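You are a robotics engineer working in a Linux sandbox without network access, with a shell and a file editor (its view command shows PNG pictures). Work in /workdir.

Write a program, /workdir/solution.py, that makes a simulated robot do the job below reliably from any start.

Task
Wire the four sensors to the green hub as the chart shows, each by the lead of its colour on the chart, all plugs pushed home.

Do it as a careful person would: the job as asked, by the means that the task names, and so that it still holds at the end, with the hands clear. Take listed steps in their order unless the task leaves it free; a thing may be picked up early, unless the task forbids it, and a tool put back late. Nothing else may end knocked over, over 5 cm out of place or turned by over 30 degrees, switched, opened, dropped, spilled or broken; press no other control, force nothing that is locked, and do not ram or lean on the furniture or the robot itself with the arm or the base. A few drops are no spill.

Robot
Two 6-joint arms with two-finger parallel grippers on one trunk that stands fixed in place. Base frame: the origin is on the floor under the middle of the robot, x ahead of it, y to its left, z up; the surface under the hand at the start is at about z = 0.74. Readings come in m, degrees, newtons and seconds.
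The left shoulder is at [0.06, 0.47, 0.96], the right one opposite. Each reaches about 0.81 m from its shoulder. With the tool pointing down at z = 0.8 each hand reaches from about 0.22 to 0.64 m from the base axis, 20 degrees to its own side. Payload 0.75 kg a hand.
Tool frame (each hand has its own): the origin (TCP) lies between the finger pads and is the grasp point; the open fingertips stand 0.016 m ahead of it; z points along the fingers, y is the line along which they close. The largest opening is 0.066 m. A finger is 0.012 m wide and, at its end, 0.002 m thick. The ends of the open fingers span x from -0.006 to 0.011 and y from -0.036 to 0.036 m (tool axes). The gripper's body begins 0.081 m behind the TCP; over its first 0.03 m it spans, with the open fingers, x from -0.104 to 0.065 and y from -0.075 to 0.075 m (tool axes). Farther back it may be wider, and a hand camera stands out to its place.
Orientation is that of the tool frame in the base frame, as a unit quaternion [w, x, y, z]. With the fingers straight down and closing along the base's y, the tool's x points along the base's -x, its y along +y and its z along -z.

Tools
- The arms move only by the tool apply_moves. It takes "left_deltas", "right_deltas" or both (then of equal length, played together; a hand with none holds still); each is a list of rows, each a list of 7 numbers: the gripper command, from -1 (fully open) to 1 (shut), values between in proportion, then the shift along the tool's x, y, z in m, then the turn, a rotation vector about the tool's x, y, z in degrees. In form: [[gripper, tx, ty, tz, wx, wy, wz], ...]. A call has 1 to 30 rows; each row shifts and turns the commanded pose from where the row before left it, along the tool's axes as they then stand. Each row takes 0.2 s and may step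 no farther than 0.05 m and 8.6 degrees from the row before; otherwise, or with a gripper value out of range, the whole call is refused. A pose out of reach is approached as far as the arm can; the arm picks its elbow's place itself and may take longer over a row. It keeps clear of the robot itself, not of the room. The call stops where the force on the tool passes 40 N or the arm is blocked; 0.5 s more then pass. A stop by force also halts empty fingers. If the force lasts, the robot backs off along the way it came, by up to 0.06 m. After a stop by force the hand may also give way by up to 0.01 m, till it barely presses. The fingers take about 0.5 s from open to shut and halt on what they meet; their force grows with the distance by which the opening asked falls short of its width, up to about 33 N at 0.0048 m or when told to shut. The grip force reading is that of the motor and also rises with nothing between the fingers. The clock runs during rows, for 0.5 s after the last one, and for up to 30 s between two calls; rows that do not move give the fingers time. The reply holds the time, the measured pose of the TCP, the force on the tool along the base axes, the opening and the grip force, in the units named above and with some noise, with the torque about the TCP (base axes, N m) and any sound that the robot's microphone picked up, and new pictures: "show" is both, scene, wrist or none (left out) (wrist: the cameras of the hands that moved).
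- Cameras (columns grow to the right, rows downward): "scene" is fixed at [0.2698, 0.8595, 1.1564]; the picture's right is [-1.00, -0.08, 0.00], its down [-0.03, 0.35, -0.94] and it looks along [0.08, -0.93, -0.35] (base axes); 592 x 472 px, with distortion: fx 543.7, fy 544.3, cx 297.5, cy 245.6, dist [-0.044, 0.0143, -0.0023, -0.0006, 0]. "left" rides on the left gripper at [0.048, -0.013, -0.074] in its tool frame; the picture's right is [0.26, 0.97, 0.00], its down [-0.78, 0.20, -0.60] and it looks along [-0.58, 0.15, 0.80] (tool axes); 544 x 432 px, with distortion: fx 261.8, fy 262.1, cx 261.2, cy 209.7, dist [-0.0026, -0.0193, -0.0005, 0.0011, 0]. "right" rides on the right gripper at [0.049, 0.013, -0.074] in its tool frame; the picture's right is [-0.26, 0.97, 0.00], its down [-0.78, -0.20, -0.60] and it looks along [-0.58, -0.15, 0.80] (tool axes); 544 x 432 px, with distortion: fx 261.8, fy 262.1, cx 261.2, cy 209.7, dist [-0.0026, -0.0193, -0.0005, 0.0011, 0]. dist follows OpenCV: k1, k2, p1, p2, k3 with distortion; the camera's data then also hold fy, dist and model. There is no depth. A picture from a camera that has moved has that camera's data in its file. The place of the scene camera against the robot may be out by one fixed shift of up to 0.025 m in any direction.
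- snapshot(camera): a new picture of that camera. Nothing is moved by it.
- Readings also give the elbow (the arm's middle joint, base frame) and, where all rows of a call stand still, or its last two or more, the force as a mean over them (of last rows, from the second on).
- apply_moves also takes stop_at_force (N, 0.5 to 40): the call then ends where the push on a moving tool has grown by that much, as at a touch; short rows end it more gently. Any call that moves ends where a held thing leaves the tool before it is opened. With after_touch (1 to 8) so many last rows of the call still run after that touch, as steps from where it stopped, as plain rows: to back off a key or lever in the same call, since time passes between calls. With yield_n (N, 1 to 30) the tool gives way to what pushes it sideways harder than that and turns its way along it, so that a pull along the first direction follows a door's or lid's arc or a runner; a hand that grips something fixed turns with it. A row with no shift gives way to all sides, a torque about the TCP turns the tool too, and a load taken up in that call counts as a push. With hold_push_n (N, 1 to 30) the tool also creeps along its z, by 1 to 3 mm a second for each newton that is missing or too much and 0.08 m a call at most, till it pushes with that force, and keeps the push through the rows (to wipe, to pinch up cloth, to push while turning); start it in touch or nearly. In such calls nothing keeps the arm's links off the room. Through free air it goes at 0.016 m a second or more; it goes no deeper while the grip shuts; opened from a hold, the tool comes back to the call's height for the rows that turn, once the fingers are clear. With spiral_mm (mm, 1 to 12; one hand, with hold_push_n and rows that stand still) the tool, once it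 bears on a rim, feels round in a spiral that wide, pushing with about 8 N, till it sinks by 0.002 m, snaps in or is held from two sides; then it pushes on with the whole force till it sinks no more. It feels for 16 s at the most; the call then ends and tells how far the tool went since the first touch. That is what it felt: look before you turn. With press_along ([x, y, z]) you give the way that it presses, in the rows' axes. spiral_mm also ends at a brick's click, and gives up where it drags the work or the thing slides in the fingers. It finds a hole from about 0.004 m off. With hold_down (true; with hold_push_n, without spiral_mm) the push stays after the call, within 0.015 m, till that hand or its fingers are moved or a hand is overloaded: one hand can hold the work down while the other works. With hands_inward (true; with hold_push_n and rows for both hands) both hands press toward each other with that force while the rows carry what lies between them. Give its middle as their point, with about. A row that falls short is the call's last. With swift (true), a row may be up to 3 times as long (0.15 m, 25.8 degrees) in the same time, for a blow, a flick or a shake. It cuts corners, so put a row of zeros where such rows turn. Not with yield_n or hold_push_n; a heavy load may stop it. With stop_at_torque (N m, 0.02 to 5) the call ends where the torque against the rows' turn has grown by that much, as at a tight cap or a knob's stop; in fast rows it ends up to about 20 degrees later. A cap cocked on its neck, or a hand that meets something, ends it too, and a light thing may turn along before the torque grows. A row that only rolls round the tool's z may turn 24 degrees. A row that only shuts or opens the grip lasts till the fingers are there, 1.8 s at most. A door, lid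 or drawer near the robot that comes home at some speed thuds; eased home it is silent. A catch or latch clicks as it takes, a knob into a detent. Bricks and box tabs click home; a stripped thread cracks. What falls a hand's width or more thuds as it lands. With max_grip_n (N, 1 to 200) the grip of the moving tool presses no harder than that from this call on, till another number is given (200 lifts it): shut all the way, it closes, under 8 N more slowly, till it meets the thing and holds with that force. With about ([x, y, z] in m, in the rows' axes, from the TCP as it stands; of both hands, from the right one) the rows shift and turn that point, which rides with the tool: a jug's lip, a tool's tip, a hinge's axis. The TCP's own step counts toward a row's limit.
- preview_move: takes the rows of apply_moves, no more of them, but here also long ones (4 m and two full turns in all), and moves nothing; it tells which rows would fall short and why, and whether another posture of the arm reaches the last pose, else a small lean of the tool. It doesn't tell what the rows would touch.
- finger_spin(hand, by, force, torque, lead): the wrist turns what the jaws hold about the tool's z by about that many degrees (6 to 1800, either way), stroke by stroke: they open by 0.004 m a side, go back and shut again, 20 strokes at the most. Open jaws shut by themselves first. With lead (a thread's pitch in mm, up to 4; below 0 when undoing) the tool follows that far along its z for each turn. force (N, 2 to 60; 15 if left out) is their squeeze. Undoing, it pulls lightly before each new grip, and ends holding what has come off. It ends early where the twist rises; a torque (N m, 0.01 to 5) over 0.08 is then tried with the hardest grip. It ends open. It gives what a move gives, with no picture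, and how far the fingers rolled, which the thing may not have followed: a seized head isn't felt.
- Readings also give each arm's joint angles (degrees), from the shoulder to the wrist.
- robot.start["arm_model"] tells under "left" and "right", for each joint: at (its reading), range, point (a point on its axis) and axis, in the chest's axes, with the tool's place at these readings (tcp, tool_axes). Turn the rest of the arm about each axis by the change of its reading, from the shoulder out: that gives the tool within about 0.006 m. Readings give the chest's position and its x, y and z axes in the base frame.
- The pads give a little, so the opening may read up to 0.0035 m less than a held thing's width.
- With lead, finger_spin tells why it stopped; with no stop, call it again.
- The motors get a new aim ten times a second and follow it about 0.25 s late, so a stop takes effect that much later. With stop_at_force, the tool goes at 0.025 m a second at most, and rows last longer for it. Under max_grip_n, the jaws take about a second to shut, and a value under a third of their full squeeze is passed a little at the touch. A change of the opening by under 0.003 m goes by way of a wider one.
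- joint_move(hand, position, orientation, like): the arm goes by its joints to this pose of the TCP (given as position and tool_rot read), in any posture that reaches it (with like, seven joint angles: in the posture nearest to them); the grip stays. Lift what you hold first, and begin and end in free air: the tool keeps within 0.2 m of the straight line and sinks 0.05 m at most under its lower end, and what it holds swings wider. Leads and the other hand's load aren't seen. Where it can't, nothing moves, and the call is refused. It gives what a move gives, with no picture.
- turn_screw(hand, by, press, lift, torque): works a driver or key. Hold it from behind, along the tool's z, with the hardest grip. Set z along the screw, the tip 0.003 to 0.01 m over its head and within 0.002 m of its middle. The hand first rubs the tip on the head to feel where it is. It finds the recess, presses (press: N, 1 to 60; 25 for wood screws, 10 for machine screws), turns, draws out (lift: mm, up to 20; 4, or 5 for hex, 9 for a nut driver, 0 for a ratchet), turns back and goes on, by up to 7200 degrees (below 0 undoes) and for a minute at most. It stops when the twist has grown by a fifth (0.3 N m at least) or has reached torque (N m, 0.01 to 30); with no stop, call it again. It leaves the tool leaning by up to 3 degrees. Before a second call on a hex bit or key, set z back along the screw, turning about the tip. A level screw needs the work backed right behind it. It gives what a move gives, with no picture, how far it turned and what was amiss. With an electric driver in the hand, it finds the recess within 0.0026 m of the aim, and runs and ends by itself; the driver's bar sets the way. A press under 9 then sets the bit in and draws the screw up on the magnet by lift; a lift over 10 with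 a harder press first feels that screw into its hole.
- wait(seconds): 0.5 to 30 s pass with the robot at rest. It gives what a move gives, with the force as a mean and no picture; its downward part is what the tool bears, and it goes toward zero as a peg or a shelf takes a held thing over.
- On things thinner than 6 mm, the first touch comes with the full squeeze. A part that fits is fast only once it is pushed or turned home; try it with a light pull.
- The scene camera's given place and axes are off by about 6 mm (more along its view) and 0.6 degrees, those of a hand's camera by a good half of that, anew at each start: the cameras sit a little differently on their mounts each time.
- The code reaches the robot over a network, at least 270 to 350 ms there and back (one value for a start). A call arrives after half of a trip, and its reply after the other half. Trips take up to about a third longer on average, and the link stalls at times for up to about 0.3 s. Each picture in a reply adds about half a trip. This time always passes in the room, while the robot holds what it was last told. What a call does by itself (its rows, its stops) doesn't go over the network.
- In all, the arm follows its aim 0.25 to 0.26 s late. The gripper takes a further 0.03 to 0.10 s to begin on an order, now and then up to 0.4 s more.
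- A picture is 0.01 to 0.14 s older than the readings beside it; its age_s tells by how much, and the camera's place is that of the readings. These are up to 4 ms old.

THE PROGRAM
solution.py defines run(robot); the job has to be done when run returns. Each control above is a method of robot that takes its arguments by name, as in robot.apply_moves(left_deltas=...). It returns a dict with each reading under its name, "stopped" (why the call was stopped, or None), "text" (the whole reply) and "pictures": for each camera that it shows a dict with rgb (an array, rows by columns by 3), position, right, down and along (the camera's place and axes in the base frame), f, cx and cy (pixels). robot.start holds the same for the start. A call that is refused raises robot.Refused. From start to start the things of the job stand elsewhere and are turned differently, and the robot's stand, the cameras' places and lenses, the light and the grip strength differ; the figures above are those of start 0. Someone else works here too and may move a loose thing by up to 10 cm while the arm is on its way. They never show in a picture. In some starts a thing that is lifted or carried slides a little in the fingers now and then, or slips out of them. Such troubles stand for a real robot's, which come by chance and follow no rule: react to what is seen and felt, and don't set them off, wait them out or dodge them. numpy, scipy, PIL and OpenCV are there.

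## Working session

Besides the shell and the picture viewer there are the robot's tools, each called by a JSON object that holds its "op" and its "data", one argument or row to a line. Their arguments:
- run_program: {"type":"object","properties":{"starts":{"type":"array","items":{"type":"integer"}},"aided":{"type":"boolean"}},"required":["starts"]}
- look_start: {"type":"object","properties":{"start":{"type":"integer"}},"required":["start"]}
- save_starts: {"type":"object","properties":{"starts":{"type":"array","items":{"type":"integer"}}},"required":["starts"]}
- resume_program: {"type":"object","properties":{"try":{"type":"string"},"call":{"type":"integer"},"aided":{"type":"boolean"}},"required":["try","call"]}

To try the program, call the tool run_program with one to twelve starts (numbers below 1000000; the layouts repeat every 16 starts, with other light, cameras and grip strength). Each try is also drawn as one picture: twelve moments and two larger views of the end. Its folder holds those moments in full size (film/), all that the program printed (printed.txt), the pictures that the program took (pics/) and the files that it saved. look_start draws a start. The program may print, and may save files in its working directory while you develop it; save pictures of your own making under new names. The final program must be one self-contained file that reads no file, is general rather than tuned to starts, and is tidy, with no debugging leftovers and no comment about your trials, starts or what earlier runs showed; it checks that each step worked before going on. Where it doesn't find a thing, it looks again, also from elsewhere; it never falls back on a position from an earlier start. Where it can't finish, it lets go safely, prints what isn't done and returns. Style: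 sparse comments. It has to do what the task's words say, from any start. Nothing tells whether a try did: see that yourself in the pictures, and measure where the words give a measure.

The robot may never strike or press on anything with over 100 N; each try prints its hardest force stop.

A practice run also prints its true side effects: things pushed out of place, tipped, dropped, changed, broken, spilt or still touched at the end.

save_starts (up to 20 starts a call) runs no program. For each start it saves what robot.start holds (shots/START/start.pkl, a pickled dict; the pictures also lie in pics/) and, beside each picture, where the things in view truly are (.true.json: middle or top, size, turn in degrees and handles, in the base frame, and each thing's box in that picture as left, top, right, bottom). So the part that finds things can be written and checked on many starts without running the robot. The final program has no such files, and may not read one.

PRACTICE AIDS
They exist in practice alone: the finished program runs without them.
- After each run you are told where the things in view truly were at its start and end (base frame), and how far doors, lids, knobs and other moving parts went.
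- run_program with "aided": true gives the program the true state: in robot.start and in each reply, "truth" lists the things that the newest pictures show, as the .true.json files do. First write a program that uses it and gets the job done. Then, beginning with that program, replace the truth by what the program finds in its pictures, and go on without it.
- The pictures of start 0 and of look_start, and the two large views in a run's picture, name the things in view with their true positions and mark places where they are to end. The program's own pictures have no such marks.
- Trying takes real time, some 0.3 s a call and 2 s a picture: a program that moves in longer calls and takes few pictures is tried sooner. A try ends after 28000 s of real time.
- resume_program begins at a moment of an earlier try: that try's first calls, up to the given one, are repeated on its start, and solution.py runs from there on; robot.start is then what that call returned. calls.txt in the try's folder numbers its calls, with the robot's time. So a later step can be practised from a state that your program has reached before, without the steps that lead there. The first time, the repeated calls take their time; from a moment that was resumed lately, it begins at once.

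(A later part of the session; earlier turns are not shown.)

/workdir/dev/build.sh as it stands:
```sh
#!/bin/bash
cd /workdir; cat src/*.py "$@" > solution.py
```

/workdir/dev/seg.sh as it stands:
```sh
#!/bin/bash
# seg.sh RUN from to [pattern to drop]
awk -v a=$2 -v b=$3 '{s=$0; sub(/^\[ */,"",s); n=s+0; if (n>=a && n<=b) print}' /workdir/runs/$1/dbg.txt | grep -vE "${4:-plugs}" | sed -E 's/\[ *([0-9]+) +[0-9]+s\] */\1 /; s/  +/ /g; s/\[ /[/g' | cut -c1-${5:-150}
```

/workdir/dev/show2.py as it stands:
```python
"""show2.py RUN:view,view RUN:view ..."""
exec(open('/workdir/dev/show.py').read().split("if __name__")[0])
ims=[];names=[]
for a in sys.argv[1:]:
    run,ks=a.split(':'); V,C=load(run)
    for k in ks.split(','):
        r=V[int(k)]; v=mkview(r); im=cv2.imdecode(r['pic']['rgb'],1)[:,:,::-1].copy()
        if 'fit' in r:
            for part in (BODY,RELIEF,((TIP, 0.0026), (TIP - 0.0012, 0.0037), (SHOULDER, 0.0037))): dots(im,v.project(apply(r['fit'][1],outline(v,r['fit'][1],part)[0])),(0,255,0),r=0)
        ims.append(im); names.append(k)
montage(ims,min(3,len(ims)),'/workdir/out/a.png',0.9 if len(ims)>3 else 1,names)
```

View /workdir/out/a.png

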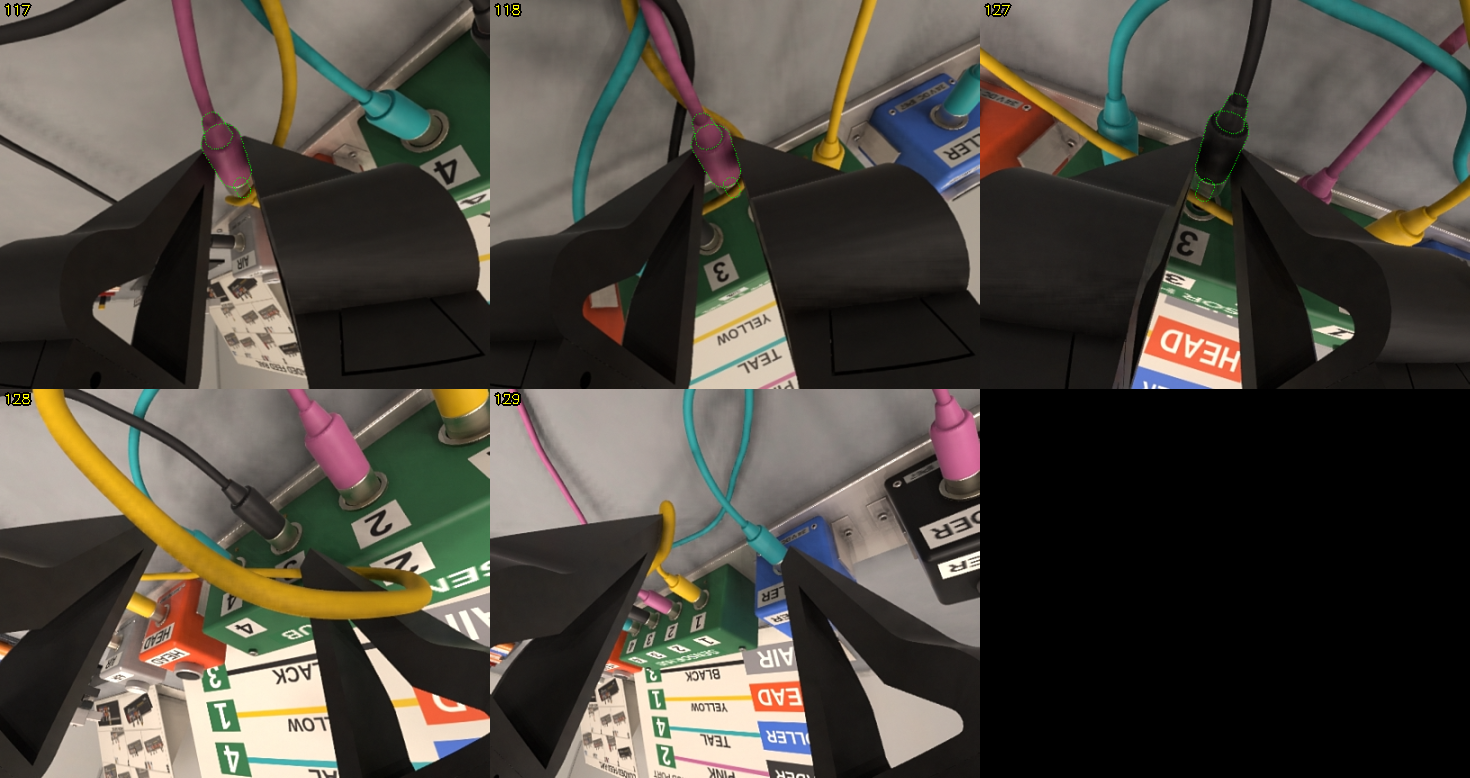

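```bash
cd /workdir && dev/build.sh && cp solution.py /tmp/final_v2.py && md5sum solution.py && grep -cE "dbg|pickle|truth|open\(" solution.py; grep -nE "#|\"\"\"" solution.py | grep -iE "start [0-9]|trial|earlier|run [0-9]|debug"
```

```text
d869ed1e7761f33ab9e56174780b98c5  solution.py
0
239:        """Contrast across the edge at pixels (point, trial, 2), where its dark side has the box's colour."""
```

{"op": "run_program", "data": {
  "starts": [108,109,110,111,112,113,114,115]
}}

```text
start 108: the program ran to its end; ended at 857 s after 292 calls; force stops 0; side effects: none; picture: runs/029_start108/film.png
truly, at the start (base frame, m): pink lead middle [0.271, 0.283, 0.743]; pink plug middle [0.294, 0.148, 0.747], turned -160.0 degrees; pink plug middle [0.339, 0.165, 0.747], turned -160.0 degrees; teal lead middle [0.359, -0.193, 0.744]; teal plug middle [0.403, -0.063, 0.748], turned -25.0 degrees; teal plug middle [0.443, -0.086, 0.747], turned -29.0 degrees; yellow lead middle [0.462, 0.186, 0.743]; yellow plug middle [0.387, 0.074, 0.748], turned -26.0 degrees; yellow plug middle [0.43, 0.052, 0.748], turned -27.0 degrees; black lead middle [0.309, -0.205, 0.744]; black plug middle [0.278, -0.07, 0.748], turned -178.0 degrees; black plug middle [0.322, -0.072, 0.748], turned -176.0 degrees; trial cell middle [0.399, -0.554, 0.756], turned -90.0 degrees; wiring chart middle [0.755, 0.029, 0.873], turned -84.0 degrees
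truly, at the end (base frame, m): pink lead middle [0.385, 0.127, 0.761]; pink plug middle [0.504, 0.011, 0.782], turned 87.0 degrees; teal lead middle [0.414, -0.005, 0.771]; teal plug middle [0.504, 0.144, 0.782], turned 103.0 degrees; teal plug middle [0.504, -0.073, 0.782], turned -90.0 degrees; yellow lead middle [0.391, -0.071, 0.767]; yellow plug middle [0.504, -0.165, 0.782], turned -89.0 degrees; yellow plug middle [0.504, 0.053, 0.782], turned 89.0 degrees; black lead middle [0.388, -0.134, 0.762]; black plug middle [0.504, -0.032, 0.783], turned 96.0 degrees; black plug middle [0.504, -0.264, 0.782], turned 85.0 degrees; trial cell middle [0.399, -0.554, 0.756], turned -90.0 degrees; trial cell middle [0.399, -0.596, 0.756], turned -90.0 degrees; sliding gripper head middle [0.555, -0.568, 0.828], slid to 0.0 (shut 0.0, open 0.149); round lot divider middle [0.399, -0.638, 0.756], turned -90.0 degrees; address label middle [0.572, 0.54, 0.815], turned -90.0 degrees
truly, parts that move: sliding gripper head slides from 0 (shut) to 149 (open) mm: 0 at the start, 0 to 0 on the way, 0 at the end; brown mailer right inner wall turns from 90 (shut) to 0 (open) degrees: -0 at the start, -0 to -0 on the way, -0 at the end; brown mailer right front ear turns from 90 (shut) to 0 (open) degrees: -0 at the start, -0 to -0 on the way, -0 at the end
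the black plug is no longer where it was seen
All eight plugs are home.

start 109: the program ran to its end; ended at 1060 s after 351 calls; force stops 0; side effects: none; picture: runs/029_start109/film.png
truly, at the start (base frame, m): pink lead middle [0.267, 0.176, 0.742]; pink plug middle [0.291, 0.042, 0.747], turned -159.0 degrees; pink plug middle [0.336, 0.059, 0.747], turned -159.0 degrees; teal lead middle [0.382, -0.235, 0.743]; teal plug middle [0.4, -0.099, 0.748], turned 162.0 degrees; teal plug middle [0.445, -0.114, 0.748], turned -17.0 degrees; yellow lead middle [0.484, 0.207, 0.743]; yellow plug middle [0.427, 0.1, 0.748], turned -38.0 degrees; yellow plug middle [0.465, 0.07, 0.748], turned -37.0 degrees; black lead middle [0.381, -0.165, 0.747]; black plug middle [0.3, -0.06, 0.748], turned -145.0 degrees; black plug middle [0.34, -0.033, 0.748], turned -145.0 degrees
truly, at the end (base frame, m): pink lead middle [0.43, 0.141, 0.761]; pink plug middle [0.504, 0.012, 0.782], turned 87.0 degrees; pink plug middle [0.504, 0.245, 0.782], turned -91.0 degrees; teal lead middle [0.415, 0.036, 0.769]; teal plug middle [0.504, 0.145, 0.781], turned -16.0 degrees; teal plug middle [0.504, -0.073, 0.781], turned -85.0 degrees; yellow lead middle [0.385, -0.055, 0.77]; yellow plug middle [0.504, -0.165, 0.782], turned -91.0 degrees; yellow plug middle [0.504, 0.053, 0.782], turned 96.0 degrees; black lead middle [0.386, -0.142, 0.764]; black plug middle [0.504, -0.031, 0.782], turned -116.0 degrees; black plug middle [0.504, -0.265, 0.782], turned 112.0 degrees; trial cell middle [0.399, -0.554, 0.756], turned -90.0 degrees; trial cell middle [0.399, -0.596, 0.756], turned -90.0 degrees; sliding gripper head middle [0.555, -0.568, 0.828],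 slid to 0.0 (shut 0.0, open 0.149); round lot divider middle [0.399, -0.638, 0.756], turned -90.0 degrees
truly, parts that move: sliding gripper head slides from 0 (shut) to 149 (open) mm: 0 at the start, 0 to 0 on the way, 0 at the end; brown mailer right inner wall turns from 90 (shut) to 0 (open) degrees: -0 at the start, -0 to -0 on the way, -0 at the end
the yellow cable cannot be gripped
the yellow plug is no longer where it was seen
the fingers did not close on the yellow cable alone
the fingers did not close on the yellow cable alone
All eight plugs are home.

start 110: the program ran to its end; ended at 1612 s after 515 calls; force stops 0; side effects: none; picture: runs/029_start110/film.png
truly, at the start (base frame, m): pink lead middle [0.297, 0.186, 0.743]; pink plug middle [0.276, 0.051, 0.748], turned -179.0 degrees; pink plug middle [0.324, 0.052, 0.748], turned 3.0 degrees; teal lead middle [0.462, -0.186, 0.743]; teal plug middle [0.396, -0.07, 0.748], turned -157.0 degrees; teal plug middle [0.44, -0.051, 0.748], turned 25.0 degrees; yellow lead middle [0.42, 0.273, 0.743]; yellow plug middle [0.431, 0.137, 0.748], turned 21.0 degrees; yellow plug middle [0.477, 0.149, 0.748], turned 15.0 degrees; black lead middle [0.369, -0.287, 0.743]; black plug middle [0.289, -0.177, 0.748], turned -155.0 degrees; black plug middle [0.332, -0.156, 0.748], turned -155.0 degrees; wiring chart middle [0.769, -0.066, 0.873], turned -77.0 degrees; trial cell middle [0.399, -0.554, 0.756], turned -90.0 degrees
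truly, at the end (base frame, m): pink lead middle [0.386, 0.121, 0.758]; pink plug middle [0.504, 0.011, 0.782], turned 97.0 degrees; pink plug middle [0.504, 0.244, 0.782], turned 106.0 degrees; teal lead middle [0.381, 0.033, 0.759]; teal plug middle [0.504, 0.144, 0.781], turned 76.0 degrees; teal plug middle [0.504, -0.073, 0.782], turned 91.0 degrees; yellow lead middle [0.386, -0.042, 0.763]; yellow plug middle [0.504, -0.165, 0.782], turned -90.0 degrees; yellow plug middle [0.504, 0.053, 0.783], turned 87.0 degrees; black lead middle [0.422, -0.147, 0.771]; black plug middle [0.504, -0.031, 0.783], turned -106.0 degrees; black plug middle [0.504, -0.265, 0.782], turned -100.0 degrees; trial cell middle [0.399, -0.554, 0.756], turned -90.0 degrees; trial cell middle [0.399, -0.596, 0.756], turned -90.0 degrees; address label middle [0.572, 0.54, 0.815], turned -90.0 degrees; sliding gripper head middle [0.555, -0.568, 0.828], slid to 0.0 (shut 0.0, open 0.149)
truly, parts that move: sliding gripper head slides from 0 (shut) to 149 (open) mm: 0 at the start, 0 to 0 on the way, 0 at the end; brown mailer right inner wall turns from 90 (shut) to 0 (open) degrees: -0 at the start, -0 to -0 on the way, -0 at the end; brown mailer right front ear turns from 90 (shut) to 0 (open) degrees: -0 at the start, -0 to -0 on the way, -0 at the end
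the fingers did not close on the teal plug alone
the left hand cannot reach [-0.177 -0.045  0.09 ]
the left hand cannot reach [-0.177 -0.045  0.09 ]
the yellow plug is no longer where it was seen
the fingers did not close on the yellow cable alone
the yellow plug cannot be gripped where it lies now
the fingers do not hold the yellow cable alone
the fingers did not close on the black cable alone
the fingers did not close on the black cable alone
the fingers did not close on the black cable alone
the fingers did not close on the black cable alone
the fingers did not close on the black cable alone
the fingers did not close on the black cable alone
All eight plugs are home.

start 111: the program ran to its end; ended at 890 s after 292 calls; force stops 0; side effects: none; picture: runs/029_start111/film.png
truly, at the start (base frame, m): pink lead middle [0.346, 0.176, 0.745]; pink plug middle [0.308, 0.045, 0.748], turned 167.0 degrees; pink plug middle [0.331, 0.046, 0.747], turned 164.0 degrees; teal lead middle [0.474, -0.175, 0.743]; teal plug middle [0.408, -0.062, 0.748], turned -149.0 degrees; teal plug middle [0.449, -0.038, 0.748], turned 31.0 degrees; yellow lead middle [0.377, 0.181, 0.744]; yellow plug middle [0.443, 0.061, 0.748], turned -141.0 degrees; yellow plug middle [0.455, 0.076, 0.748], turned 25.0 degrees; black lead middle [0.279, -0.218, 0.743]; black plug middle [0.298, -0.083, 0.748], turned -18.0 degrees; black plug middle [0.344, -0.097, 0.748], turned -15.0 degrees
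truly, at the end (base frame, m): pink lead middle [0.386, 0.119, 0.76]; pink plug middle [0.504, 0.011, 0.782], turned -86.0 degrees; pink plug middle [0.504, 0.245, 0.782], turned -90.0 degrees; teal lead middle [0.395, 0.05, 0.768]; teal plug middle [0.504, 0.144, 0.782], turned 93.0 degrees; teal plug middle [0.504, -0.073, 0.782], turned 91.0 degrees; yellow lead middle [0.383, -0.047, 0.76]; yellow plug middle [0.504, -0.165, 0.782], turned -91.0 degrees; yellow plug middle [0.503, 0.053, 0.782], turned 87.0 degrees; black lead middle [0.385, -0.147, 0.762]; black plug middle [0.504, -0.031, 0.782], turned 92.0 degrees; black plug middle [0.504, -0.265, 0.782], turned -121.0 degrees; trial cell middle [0.399, -0.554, 0.756], turned -90.0 degrees; trial cell middle [0.399, -0.596, 0.756], turned -90.0 degrees; sliding gripper head middle [0.555, -0.568, 0.828], slid to 0.0 (shut 0.0, open 0.149); round lot divider middle [0.399, -0.638, 0.756], turned -90.0 degrees
truly, parts that move: sliding gripper head slides from 0 (shut) to 149 (open) mm: 0 at the start, 0 to 0 on the way, 0 at the end; brown mailer right inner wall turns from 90 (shut) to 0 (open) degrees: -0 at the start, -0 to -0 on the way, -0 at the end; brown mailer right outer wall turns from 90 (shut) to 0 (open) degrees: -0 at the start, -0 to -0 on the way, -0 at the end; brown mailer right front ear turns from 90 (shut) to 0 (open) degrees: -0 at the start, -0 to -0 on the way, -0 at the end
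the black plug is no longer where it was seen
the pink plug is no longer where it was seen
All eight plugs are home.

start 112: the program ran to its end; ended at 966 s after 335 calls; force stops 0; side effects: none; picture: runs/029_start112/film.png
truly, at the start (base frame, m): pink lead middle [0.291, 0.34, 0.743]; pink plug middle [0.3, 0.205, 0.748], turned -167.0 degrees; pink plug middle [0.346, 0.216, 0.748], turned 26.0 degrees; teal lead middle [0.475, -0.113, 0.743]; teal plug middle [0.409, -0.006, 0.748], turned -143.0 degrees; teal plug middle [0.447, 0.023, 0.748], turned 38.0 degrees; yellow lead middle [0.375, 0.243, 0.743]; yellow plug middle [0.384, 0.107, 0.748], turned 16.0 degrees; yellow plug middle [0.43, 0.119, 0.748], turned 15.0 degrees; black lead middle [0.263, -0.176, 0.742]; black plug middle [0.305, -0.046, 0.747], turned -28.0 degrees; black plug middle [0.347, -0.069, 0.747], turned -28.0 degrees; wiring chart middle [0.748, -0.022, 0.873], turned -96.0 degrees; address label middle [0.572, 0.64, 0.815], turned -90.0 degrees
truly, at the end (base frame, m): pink lead middle [0.385, 0.228, 0.76]; pink plug middle [0.504, 0.111, 0.782], turned -89.0 degrees; pink plug middle [0.504, 0.345, 0.782], turned -94.0 degrees; teal lead middle [0.397, 0.136, 0.771]; teal plug middle [0.504, 0.027, 0.783], turned 91.0 degrees; teal plug middle [0.504, 0.245, 0.782], turned 93.0 degrees; yellow lead middle [0.404, 0.064, 0.766]; yellow plug middle [0.504, -0.066, 0.782], turned -100.0 degrees; yellow plug middle [0.504, 0.153, 0.782], turned 127.0 degrees; black lead middle [0.385, -0.049, 0.763]; black plug middle [0.504, 0.069, 0.782], turned -90.0 degrees; black plug middle [0.504, -0.165, 0.783], turned -98.0 degrees; trial cell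 middle [0.399, -0.454, 0.756], turned -90.0 degrees; trial cell middle [0.399, -0.496, 0.756], turned -90.0 degrees; round lot divider middle [0.399, -0.538, 0.756], turned -90.0 degrees; sliding gripper head middle [0.555, -0.468, 0.828], slid to 0.0 (shut 0.0, open 0.149)
truly, parts that move: sliding gripper head slides from 0 (shut) to 149 (open) mm: 0 at the start, 0 to 0 on the way, 0 at the end
the teal plug is no longer where it was seen
a cable lies across the teal plug
All eight plugs are home.

start 113: the program ran to its end; ended at 964 s after 326 calls; force stops 1, the hardest at 40 N; side effects: none; picture: runs/029_start113/film.png
truly, at the start (base frame, m): pink lead middle [0.302, 0.199, 0.743]; pink plug middle [0.303, 0.062, 0.748], turned -170.0 degrees; pink plug middle [0.35, 0.071, 0.748], turned 13.0 degrees; teal lead middle [0.463, -0.201, 0.743]; teal plug middle [0.396, -0.083, 0.748], turned -159.0 degrees; teal plug middle [0.44, -0.066, 0.748], turned 22.0 degrees; yellow lead middle [0.401, 0.147, 0.743]; yellow plug middle [0.408, 0.011, 0.748], turned 20.0 degrees; yellow plug middle [0.455, 0.022, 0.748], turned 14.0 degrees; black lead middle [0.288, -0.264, 0.743]; black plug middle [0.295, -0.128, 0.748], turned 166.0 degrees; black plug middle [0.342, -0.139, 0.748], turned 165.0 degrees
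truly, at the end (base frame, m): pink lead middle [0.385, 0.078, 0.761]; pink plug middle [0.504, -0.039, 0.781], turned -142.0 degrees; pink plug middle [0.504, 0.195, 0.782], turned 88.0 degrees; teal lead middle [0.384, -0.013, 0.761]; teal plug middle [0.504, 0.095, 0.782], turned 95.0 degrees; yellow lead middle [0.411, -0.109, 0.767]; yellow plug middle [0.504, -0.215, 0.782], turned 91.0 degrees; yellow plug middle [0.504, 0.002, 0.782], turned 91.0 degrees; black lead middle [0.385, -0.198, 0.762]; black plug middle [0.504, -0.081, 0.782], turned -92.0 degrees; black plug middle [0.504, -0.315, 0.782], turned -84.0 degrees; trial cell middle [0.399, -0.604, 0.756], turned -90.0 degrees; address label middle [0.572, 0.49, 0.815], turned -90.0 degrees; trial cell middle [0.399, -0.646, 0.756], turned -90.0 degrees; brown mailer right inner wall middle [0.459, 0.591, 0.741], turned to -0.0 degrees (shut 90.0, open 0.0); sliding gripper head middle [0.555, -0.618, 0.828], slid to 0.0 (shut 0.0, open 0.149)
truly, parts that move: sliding gripper head slides from 0 (shut) to 149 (open) mm: 0 at the start, 0 to 0 on the way, 0 at the end; brown mailer right inner wall turns from 90 (shut) to 0 (open) degrees: -0 at the start, -0 to -0 on the way, -0 at the end; brown mailer right wall top turns from 90 (shut) to 0 (open) degrees: -0 at the start, -0 to -0 on the way, -0 at the end; brown mailer right front ear turns from 90 (shut) to 0 (open) degrees: -0 at the start, -0 to -0 on the way, -0 at the end
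the pink plug is no longer where it was seen
All eight plugs are home.

start 114: the program ran to its end; ended at 832 s after 283 calls; force stops 0; side effects: none; picture: runs/029_start114/film.png
truly, at the start (base frame, m): pink lead middle [0.356, 0.376, 0.743]; pink plug middle [0.318, 0.245, 0.748], turned 173.0 degrees; pink plug middle [0.366, 0.24, 0.748], turned 11.0 degrees; teal lead middle [0.426, -0.122, 0.743]; teal plug middle [0.42, 0.015, 0.748], turned 170.0 degrees; teal plug middle [0.468, 0.006, 0.748], turned -9.0 degrees; yellow lead middle [0.406, 0.265, 0.743]; yellow plug middle [0.406, 0.125, 0.748], turned 26.0 degrees; yellow plug middle [0.45, 0.146, 0.748], turned 26.0 degrees; black lead middle [0.337, -0.115, 0.743]; black plug middle [0.293, 0.013, 0.748], turned -170.0 degrees; black plug middle [0.34, 0.023, 0.748], turned 11.0 degrees; trial cell middle [0.399, -0.454, 0.756], turned -90.0 degrees
truly, at the end (base frame, m): pink lead middle [0.385, 0.228, 0.762]; pink plug middle [0.504, 0.111, 0.782], turned -93.0 degrees; pink plug middle [0.504, 0.345, 0.782], turned -88.0 degrees; teal lead middle [0.384, 0.123, 0.761]; teal plug middle [0.504, 0.245, 0.782], turned 90.0 degrees; teal plug middle [0.504, 0.027, 0.781], turned -86.0 degrees; yellow lead middle [0.391, 0.067, 0.763]; yellow plug middle [0.504, -0.065, 0.782], turned 82.0 degrees; yellow plug middle [0.504, 0.153, 0.782], turned 80.0 degrees; black lead middle [0.405, -0.048, 0.763]; black plug middle [0.504, -0.165, 0.783], turned 130.0 degrees; black plug middle [0.504, 0.069, 0.782], turned 90.0 degrees; trial cell middle [0.399, -0.454, 0.756], turned -90.0 degrees; trial cell middle [0.399, -0.496, 0.756], turned -90.0 degrees; round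 lot divider middle [0.399, -0.538, 0.756], turned -90.0 degrees; sliding gripper head middle [0.555, -0.468, 0.828], slid to 0.0 (shut 0.0, open 0.149)
truly, parts that move: sliding gripper head slides from 0 (shut) to 149 (open) mm: 0 at the start, 0 to 0 on the way, 0 at the end
the pink plug is no longer where it was seen
All eight plugs are home.

start 115: the program ran to its end; ended at 1158 s after 394 calls; force stops 0; side effects: none; picture: runs/029_start115/film.png
truly, at the start (base frame, m): pink lead middle [0.296, 0.275, 0.743]; pink plug middle [0.268, 0.141, 0.748], turned 178.0 degrees; pink plug middle [0.317, 0.14, 0.748], turned 1.0 degrees; teal lead middle [0.361, -0.243, 0.743]; teal plug middle [0.34, -0.108, 0.748], turned 178.0 degrees; teal plug middle [0.388, -0.109, 0.748], turned 0.0 degrees; yellow lead middle [0.382, 0.14, 0.746]; yellow plug middle [0.325, 0.028, 0.748], turned -25.0 degrees; yellow plug middle [0.366, 0.002, 0.748], turned -29.0 degrees; black lead middle [0.28, -0.153, 0.743]; black plug middle [0.215, -0.033, 0.748], turned -162.0 degrees; black plug middle [0.261, -0.018, 0.748], turned -163.0 degrees; sliding gripper head middle [0.455, -0.618, 0.828], slid to 0.0 (shut 0.0, open 0.149); trial cell middle [0.299, -0.604, 0.756], turned -90.0 degrees; trial cell middle [0.299, -0.646, 0.756], turned -90.0 degrees; wiring chart middle [0.693, -0.045, 0.873], turned -81.0 degrees
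truly, at the end (base frame, m): pink lead middle [0.285, 0.077, 0.764]; pink plug middle [0.404, -0.039, 0.783], turned 86.0 degrees; pink plug middle [0.404, 0.195, 0.782], turned -113.0 degrees; teal lead middle [0.31, -0.004, 0.764]; teal plug middle [0.404, 0.095, 0.782], turned 89.0 degrees; teal plug middle [0.404, -0.123, 0.782], turned 90.0 degrees; yellow lead middle [0.286, -0.093, 0.763]; yellow plug middle [0.404, -0.214, 0.782], turned 89.0 degrees; yellow plug middle [0.404, 0.003, 0.782], turned 91.0 degrees; black lead middle [0.285, -0.2, 0.763]; black plug middle [0.404, -0.081, 0.782], turned -90.0 degrees; black plug middle [0.404, -0.315, 0.782], turned -93.0 degrees; trial cell middle [0.299, -0.604, 0.756], turned -90.0 degrees; sliding gripper head middle [0.455, -0.618, 0.828], slid to 0.0 (shut 0.0, open 0.149); label feeder middle [0.52, 0.49, 0.777], turned -90.0 degrees; brown mailer right inner wall middle [0.359, 0.591, 0.741], turned to -0.0 degrees (shut 90.0, open 0.0)
truly, parts that move: sliding gripper head slides from 0 (shut) to 149 (open) mm: 0 at the start, 0 to 0 on the way, 0 at the end; brown mailer right inner wall turns from 90 (shut) to 0 (open) degrees: -0 at the start, -0 to -0 on the way, -0 at the end; brown mailer right outer wall turns from 90 (shut) to 0 (open) degrees: -0 at the start, -0 to -0 on the way, -0 at the end
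the fingers do not hold the teal cable alone
the pink plug is no longer where it was seen
the pink plug is no longer where it was seen
a cable lies across the pink plug
All eight plugs are home.
```

```bash
cd /workdir && ls runs/029_start110/pics | grep png | tail -75 | tr '\n' ' '; ls runs/029_start108/film; python3 - <<'E'
import glob,cv2,numpy as np
rows=[]
for r in ('029_start108','029_start113'):
    fs=sorted(glob.glob(f'/workdir/runs/{r}/pics/*.png'))[-8:]
    ims=[cv2.resize(cv2.imread(f),(380,302)) for f in fs]
    rows+=[np.hstack(ims[:4]),np.hstack(ims[4:])]
cv2.imwrite('/workdir/out/a.png',np.vstack(rows))
E
```

```text
386_left.png 389_left.png 393_left.png 402_left.png 406_right.png 407_right.png 408_right.png 409_right.png 410_right.png 411_right.png 412_right.png 413_right.png 416_right.png 423_right.png 424_right.png 427_right.png 433_right.png 435_left.png 436_left.png 437_left.png 438_left.png 439_left.png 441_left.png 444_right.png 445_right.png 448_right.png 454_right.png 455_right.png 459_right.png 465_right.png 467_left.png 468_left.png 469_left.png 470_left.png 471_left.png 472_left.png 477_right.png 478_right.png 481_right.png 487_right.png 488_right.png 491_right.png 498_right.png 500_left.png 501_left.png 502_left.png 503_left.png 504_left.png 505_left.png 509_right.png 510_right.png 513_right.png 518_right.png 522_right.png 523_right.png 524_right.png 525_right.png 526_right.png 527_right.png 528_right.png 529_right.png 532_right.png 537_right.png 539_right.png 542_right.png 545_right.png 549_right.png 559_right.png 560_right.png 561_right.png 562_right.png 565_left.png 566_left.png 567_left.png 568_left.png 00_0s.png
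01_54s.png
02_104s.png
03_136s.png
04_175s.png
05_239s.png
06_309s.png
07_385s.png
08_480s.png
09_562s.png
10_696s.png
11_857s.png
```

View /workdir/out/a.png

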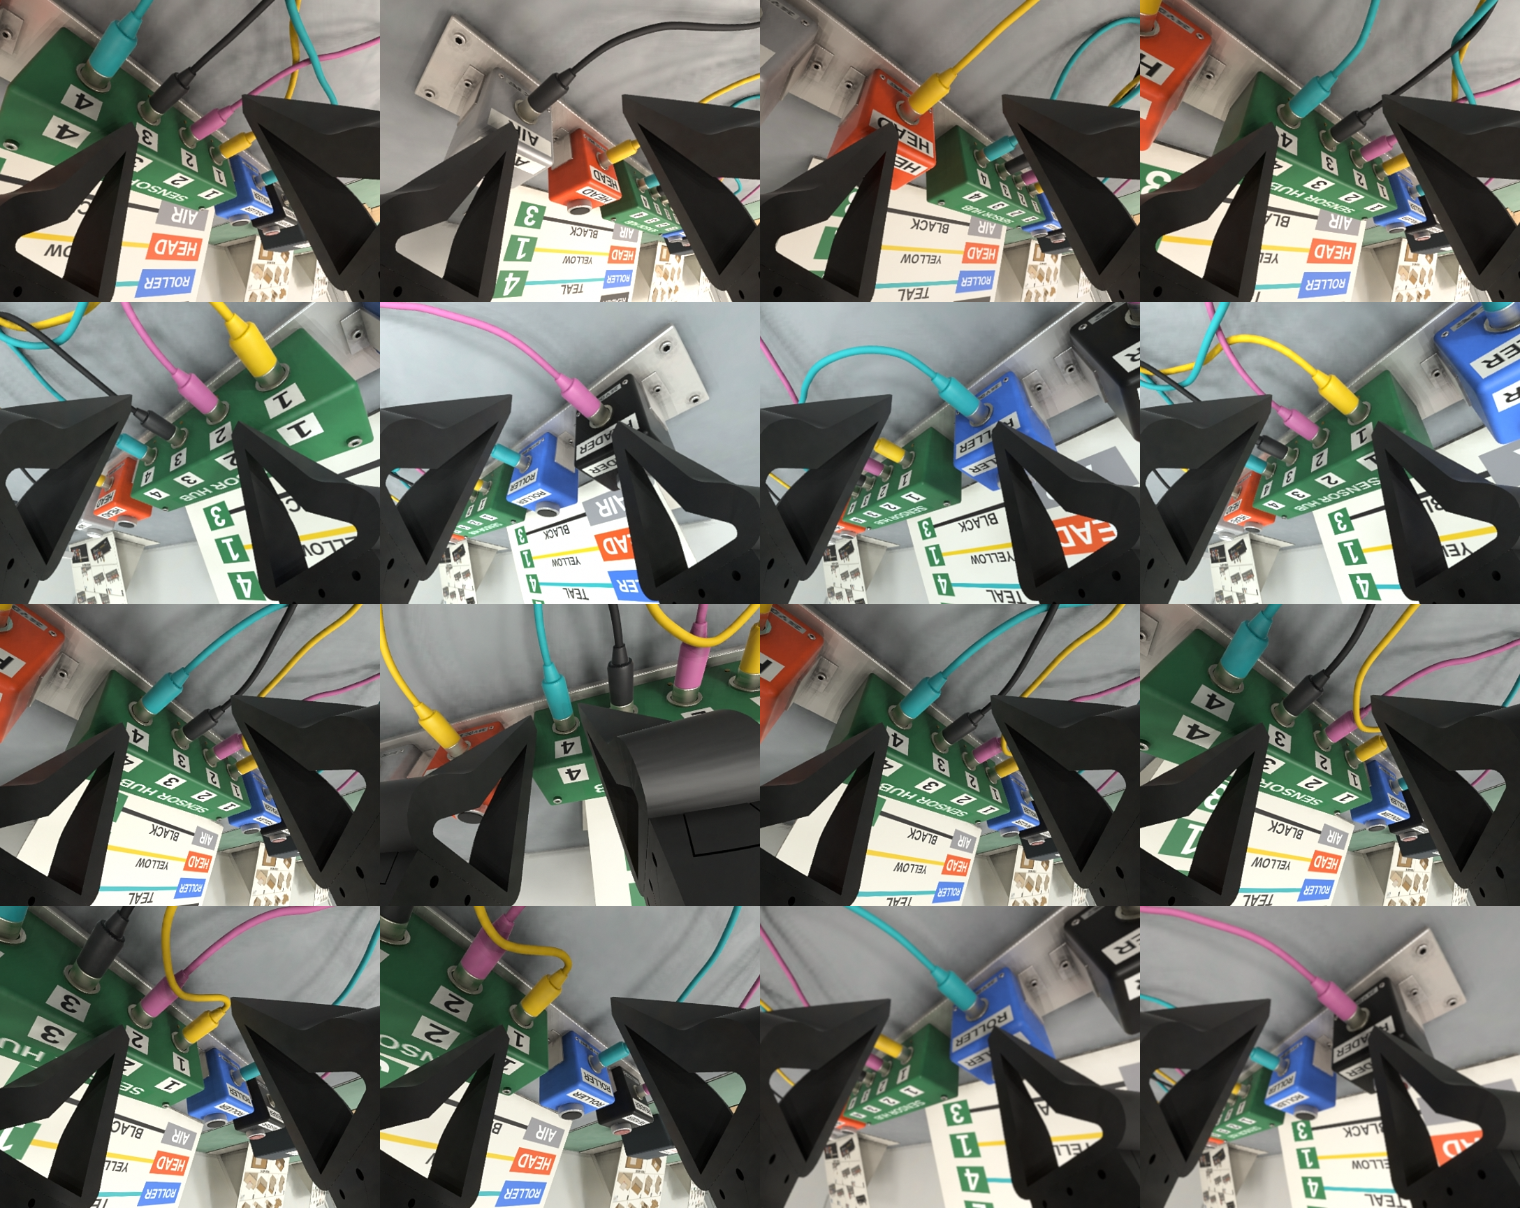

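```bash
cd /workdir && python3 - <<'E'
import glob,cv2,numpy as np
ks=[423,424,427,433,444,445,448,454,455,459,477,478,481,487,488,491]
ims=[]
for k in ks:
    im=cv2.resize(cv2.imread(glob.glob(f'/workdir/runs/029_start110/pics/{k}_*.png')[0]),(380,302)); cv2.putText(im,str(k),(5,20),0,0.7,(0,255,255),2); ims.append(im)
cv2.imwrite('/workdir/out/a.png',np.vstack([np.hstack(ims[i:i+4]) for i in range(0,16,4)]))
E
```

```text
(no output)
```

View /workdir/out/a.png

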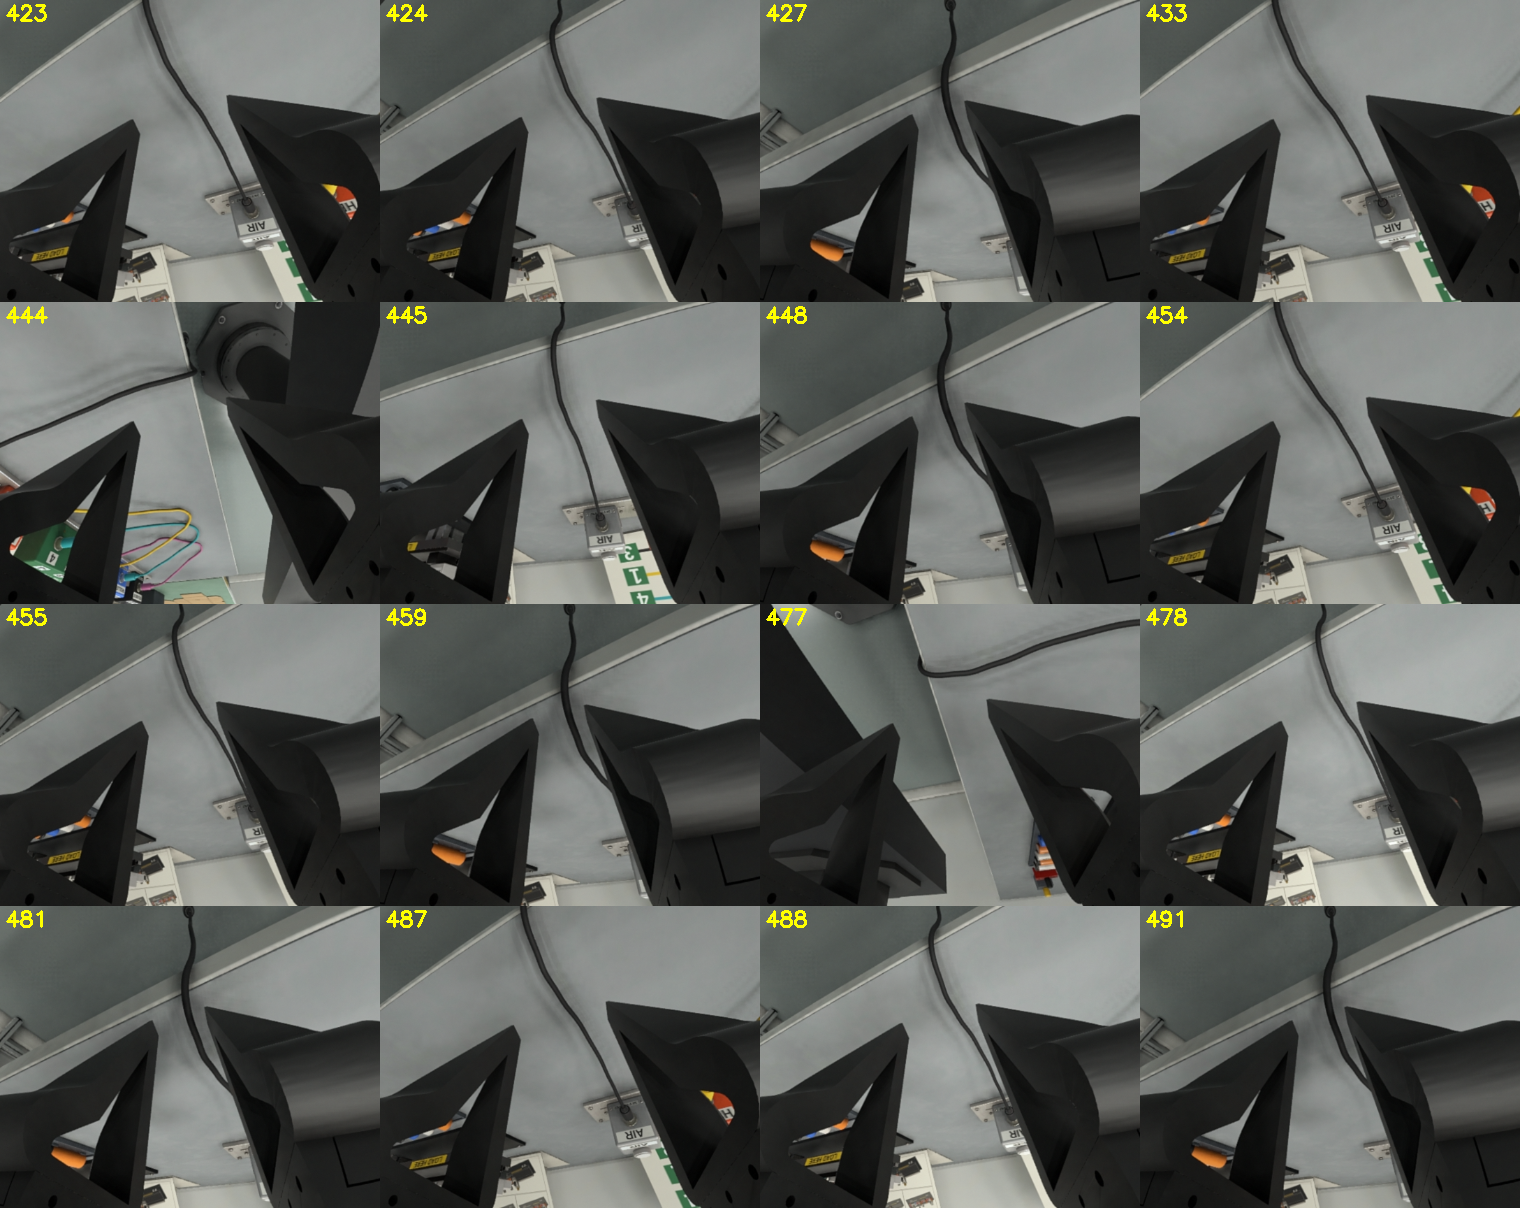

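```bash
cd /workdir && for f in runs/02[2-8]_start*/dbg.txt; do r=$(basename $(dirname $f)); grep -B1 -A1 -E "grasp \(?0.001" $f | grep -v '^--' | sed -E 's/\[ *([0-9]+) +[0-9]+s\] */\1 /' | awk -v r=$r 'NR%3==1{a=$0} NR%3==2{b=$0} NR%3==0{ sub(/.*err/,"err",a); gsub(/ +/," ",a); bad=($0 ~ /PRINT/)?"BAD":"ok"; if (bad=="BAD" || r ~ /^02[568]/) print r, bad, b, "|", a; else n++ }'; done | sed -E 's/grasp \(?0.001(, 8\))?//; s/\] \[[^]]*\] F/] F/' | cut -c1-110
```

```text
022_start56 BAD 303  w 0.1 | err [1.6 2.6 5. ] F [-14.5 -15.8 8.8] w 24.3
023_start61 BAD 187  w 5.5 | err [2.9 0.3 2.4] F [-9.5 -7.3 8. ] w 24.6
025_start66 ok 231  w 4.0 gf 6.1 | err [ 0.2 1.1 -0.2] F [-6. 9.7 5.3] w 24.3
025_start66 ok 341  w 3.9 gf 8.8 | err [ 0.9 -0.4 1.9] F [2.2 6.1 4.3] w 24.2
025_start66 ok 388  w 2.6 gf 9.7 | err [ 0.6 -1.6 0.2] F [0.2 2.3 8. ] w 23.9
025_start68 BAD 137  w 6.4 gf 9.2 | err [1. 0.9 1. ] F [-8.1 -5.1 4.9] w 24.4
025_start68 ok 258  w 3.0 gf 10.3 | err [ 1. -1.1 -0. ] F [ 2.8 -4.3 8.8] w 24.1
025_start68 ok 275  w 3.7 gf 9.1 | err [-0.8 -0.6 0.6] F [0.2 3.5 7.7] w 24.4
025_start68 ok 383  w 3.5 gf 9.5 | err [ 0.6 0.2 -0.2] F [ 1.9 -3.7 8.9] w 24.1
025_start68 ok 398  w 3.6 gf 9.1 | err [-2.1 -0.4 0.4] F [-0.3 0.6 10.2] w 24.0
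025_start68 ok 504  w 3.9 gf 9.0 | err [-2.2 0.3 -0.2] F [-0.5 -3.1 4.5] w 24.0
026_start67 ok 308  w 4.7 gf 8.6 | err [3.4 1.3 2. ] F [ 1.3 -1.1 7.6] w 23.3
026_start69 BAD 72  w 8.7 gf 4.1 | err [ 0.2 0.3 -0.5] F [ 0.9 -4.1 8.8] w 24.2
026_start69 ok 82  w 3.6 gf 6.2 | err [-0.4 -0.1 0.1] F [-4.8 7.7 5.7] w 24.0
026_start69 ok 313  w 3.6 gf 9.9 | err [ 0.7 1.6 -0.1] F [ 2.3 -2.8 4.5] w 23.7
026_start70 ok 277  w 3.7 gf 9.2 | err [0.7 0.7 0.6] F [-5.8 -7.9 6.1] w 24.4
026_start71 ok 187  w 3.9 gf 9.1 | err [-1.3 -0.2 0.4] F [-13.8 -12.7 6. ] w 24.6
026_start71 ok 211  w 3.6 gf 9.5 | err [ 0.3 -0.7 1. ] F [-7.5 10.2 5.5] w 24.6
026_start71 ok 353  w 3.6 gf 8.4 | err [ 2.1 -1. 0.1] F [ -8.4 -10. 5.1] w 23.8
026_start73 ok 248  w 3.8 gf 7.6 | err [1. 0.5 0.2] F [-6. -7.8 4.8] w 23.9
026_start74 ok 278  w 3.6 gf 9.5 | err [ 0.2 -1.3 -0.4] F [ -7.2 -10.4 3.6] w 24.4
026_start78 ok 168  w 3.7 gf 9.7 | err [0.5 1.2 0.2] F [-12.2 8.6 4.8] w 24.1
028_start77 ok 124  w 3.2 gf 10.1 | err [-1. 1.7 -0.4] F [-8.7 -6.2 5.4] w 24.0
028_start77 ok 139  w 3.5 gf 11.8 | err [ 0.2 -1.5 0. ] F [0.1 0.9 4.7] w 23.8
028_start77 ok 229  w 3.4 gf 12.3 | err [ 0.5 -0.2 0.7] F [-11.7 13. 7.2] w 24.0
028_start77 ok 364  w 3.8 gf 9.2 | err [-0.4 0.4 0.1] F [-7.7 12.7 7.9] w 23.9
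028_start79 BAD 189  w 5.8 gf 9.0 | err [ 0.2 -0.5 0. ] F [-9.5 11.7 5.3] w 24.1
028_start79 ok 199  w 3.4 gf 9.5 | err [-0.2 0. 0.2] F [-10.7 11.3 4.9] w 24.3
028_start80 ok 239  w 3.6 gf 10.7 | err [-1.2 1.6 -0.1] F [-6.3 7.8 7.2] w 24.4
028_start80 ok 307  w 3.7 gf 9.8 | err [0.1 0.1 0.6] F [ 1.6 -2.3 4.9] w 23.9
028_start81 ok 229  w 3.7 gf 8.4 | err [ 0.2 -0.7 2.7] F [-10.9 14.3 6.7] w 23.9
028_start82 ok 172  w 3.4 gf 8.7 | err [ 0.1 -0.1 -0. ] F [-7.5 9.8 4.6] w 24.1
028_start82 ok 194  w 3.7 gf 10.7 | err [-0.7 -0.3 0.1] F [-6.8 8.8 4.8] w 24.0
```

```bash
cd /workdir && v(){ awk -v c=$2 '{s=$0; sub(/^\[ */,"",s); n=s+0} /view/ && n<c {split($0,a,"view "); split(a[2],b," "); k=b[1]} END{print k}' runs/$1/dbg.txt; }; python3 dev/show2.py 025_start68:$(v 025_start68 137) 026_start69:$(v 026_start69 72) 028_start79:$(v 028_start79 189); dev/seg.sh 026_start69 69 73 plugs 140; dev/seg.sh 025_start68 134 138 plugs 140
```

```text
69 grasp (0.028,) w 28.4 gf 0.0
69 view 34 left edges False corr [-0.2 -0.1 0. ]
70 go [-264.4 241.5 28.6] [11.3 10. 0. ] err [2. -2. -0.4] [0.1 -0. -0.3] F [-5.9 6.5 5.4] w 24.3
71 go [-262.5 241.9 17.6] [11.3 10. 0. ] err [0.2 0.3 -0.5] [-0. 0.2 -0.1] F [0.9 -4.1 8.8] w 24.2
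72 grasp (0.001, 8) w 8.7 gf 4.1
72 PRINT the fingers did not close on the pink cable alone
72 recover
73 grasp (0.03,) w 29.4 gf 0.0
134 grasp (0.028,) w 27.7 gf 0.2
134 view 58 right edges 86 corr [0.4 -0.1 0.5]
135 go [-71.7 -172.9 28.6] [79.3 10. -0. ] err [-1.4 -1.9 -1.7] [-0.1 0.4 0. ] F [3.3 1.6 3.6] w 24.4
136 go [-71.3 -171. 17.6] [79.3 10. -0. ] err [1. 0.9 1. ] [0.1 -0.3 0.1] F [-8.1 -5.1 4.9] w 24.4
137 grasp (0.001, 8) w 6.4 gf 9.2
137 PRINT the fingers did not close on the teal cable alone
137 recover
138 grasp (0.03,) w 30.1 gf 0.0
```

View /workdir/out/a.png

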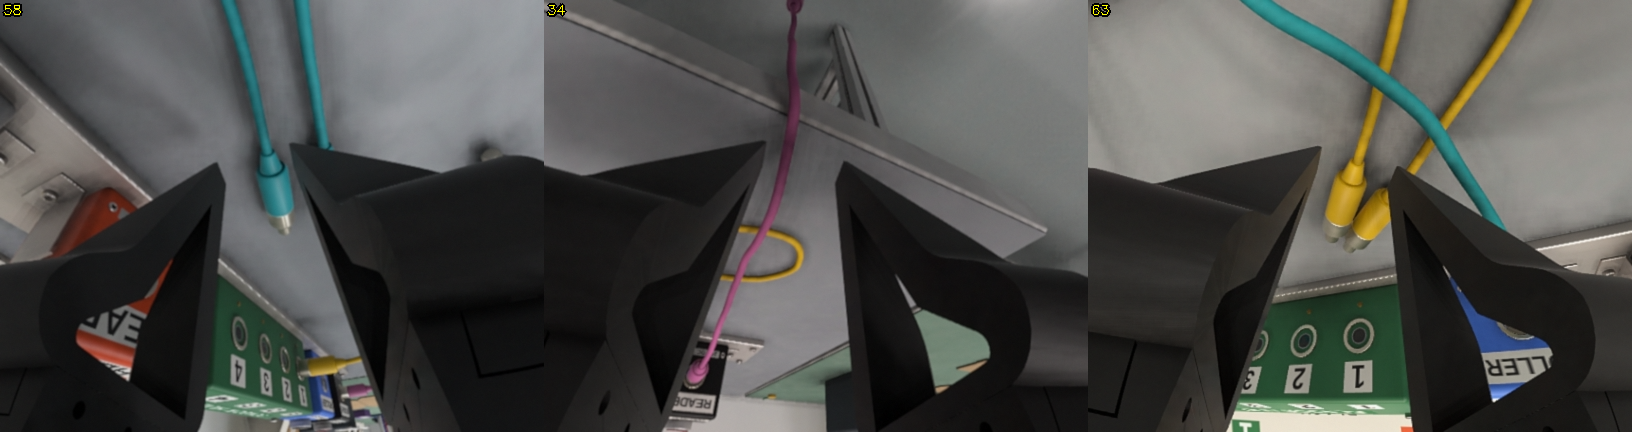

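```bash
cd /workdir && for f in runs/02[2368]_start*/dbg.txt; do r=$(basename $(dirname $f)); grep -B2 -E "did not close on the .* plug" $f | grep -v '^--' | sed -E 's/\[ *([0-9]+) +[0-9]+s\] */\1 /; s/go .*err/err/; s/\] \[[^]]*\] F/] F/; s/PRINT.*/\n/; s/  +/ /g' | tr '\n' ' ' | sed "s/^/$r /"; echo; done | grep -v '^$' | cut -c1-260
```

```text
022_start51 292 err [ 1.9 -1.3 1.2] F [ 0.5 -3.6 8.8] w 20.2 293 grasp 0 w 16.7 293   306 err [ 0.7 -1.1 2. ] F [ -5.7 -10.9 7.5] w 27.8 307 grasp 0 w 3.0 307   416 err [1.5 0. 1.2] F [-4.5 -6.7 8.3] w 27.7 417 grasp 0 w 16.3 417   
023_start59 227 err [ 3.2 1.9 11.1] F [-1.4 -1.9 22.1] w 24.1 228 grasp 0 w 17.9 228   
026_start69 160 err [0.3 2.1 0.3] F [-9.1 9.8 6.1] w 28.2 161 grasp (0, 8) w 16.4 gf 5.7 161   
026_start70 266 err [0.7 0.8 0.2] F [-7.4 -9.7 5.9] w 27.9 267 grasp (0, 8) w 18.0 gf 7.1 267   
026_start71 198 err [1.7 1.9 2.9] F [-11.6 -20.8 6.2] w 27.8 199 grasp (0, 8) w 18.2 gf 6.7 199   271 err [1.9 1.2 2.7] F [ -9.8 -10.5 8.4] w 27.7 272 grasp (0, 8) w 18.4 gf 6.0 272   
026_start74 267 err [-0.5 -0.4 -0.1] F [ -6.9 -10.2 6.3] w 28.0 268 grasp (0, 8) w 18.6 gf 5.3 268   
028_start82 183 err [-0.4 -0.5 0. ] F [-6.9 9.1 5.6] w 28.2 184 grasp (0, 8) w 17.1 gf 8.9 184   
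```

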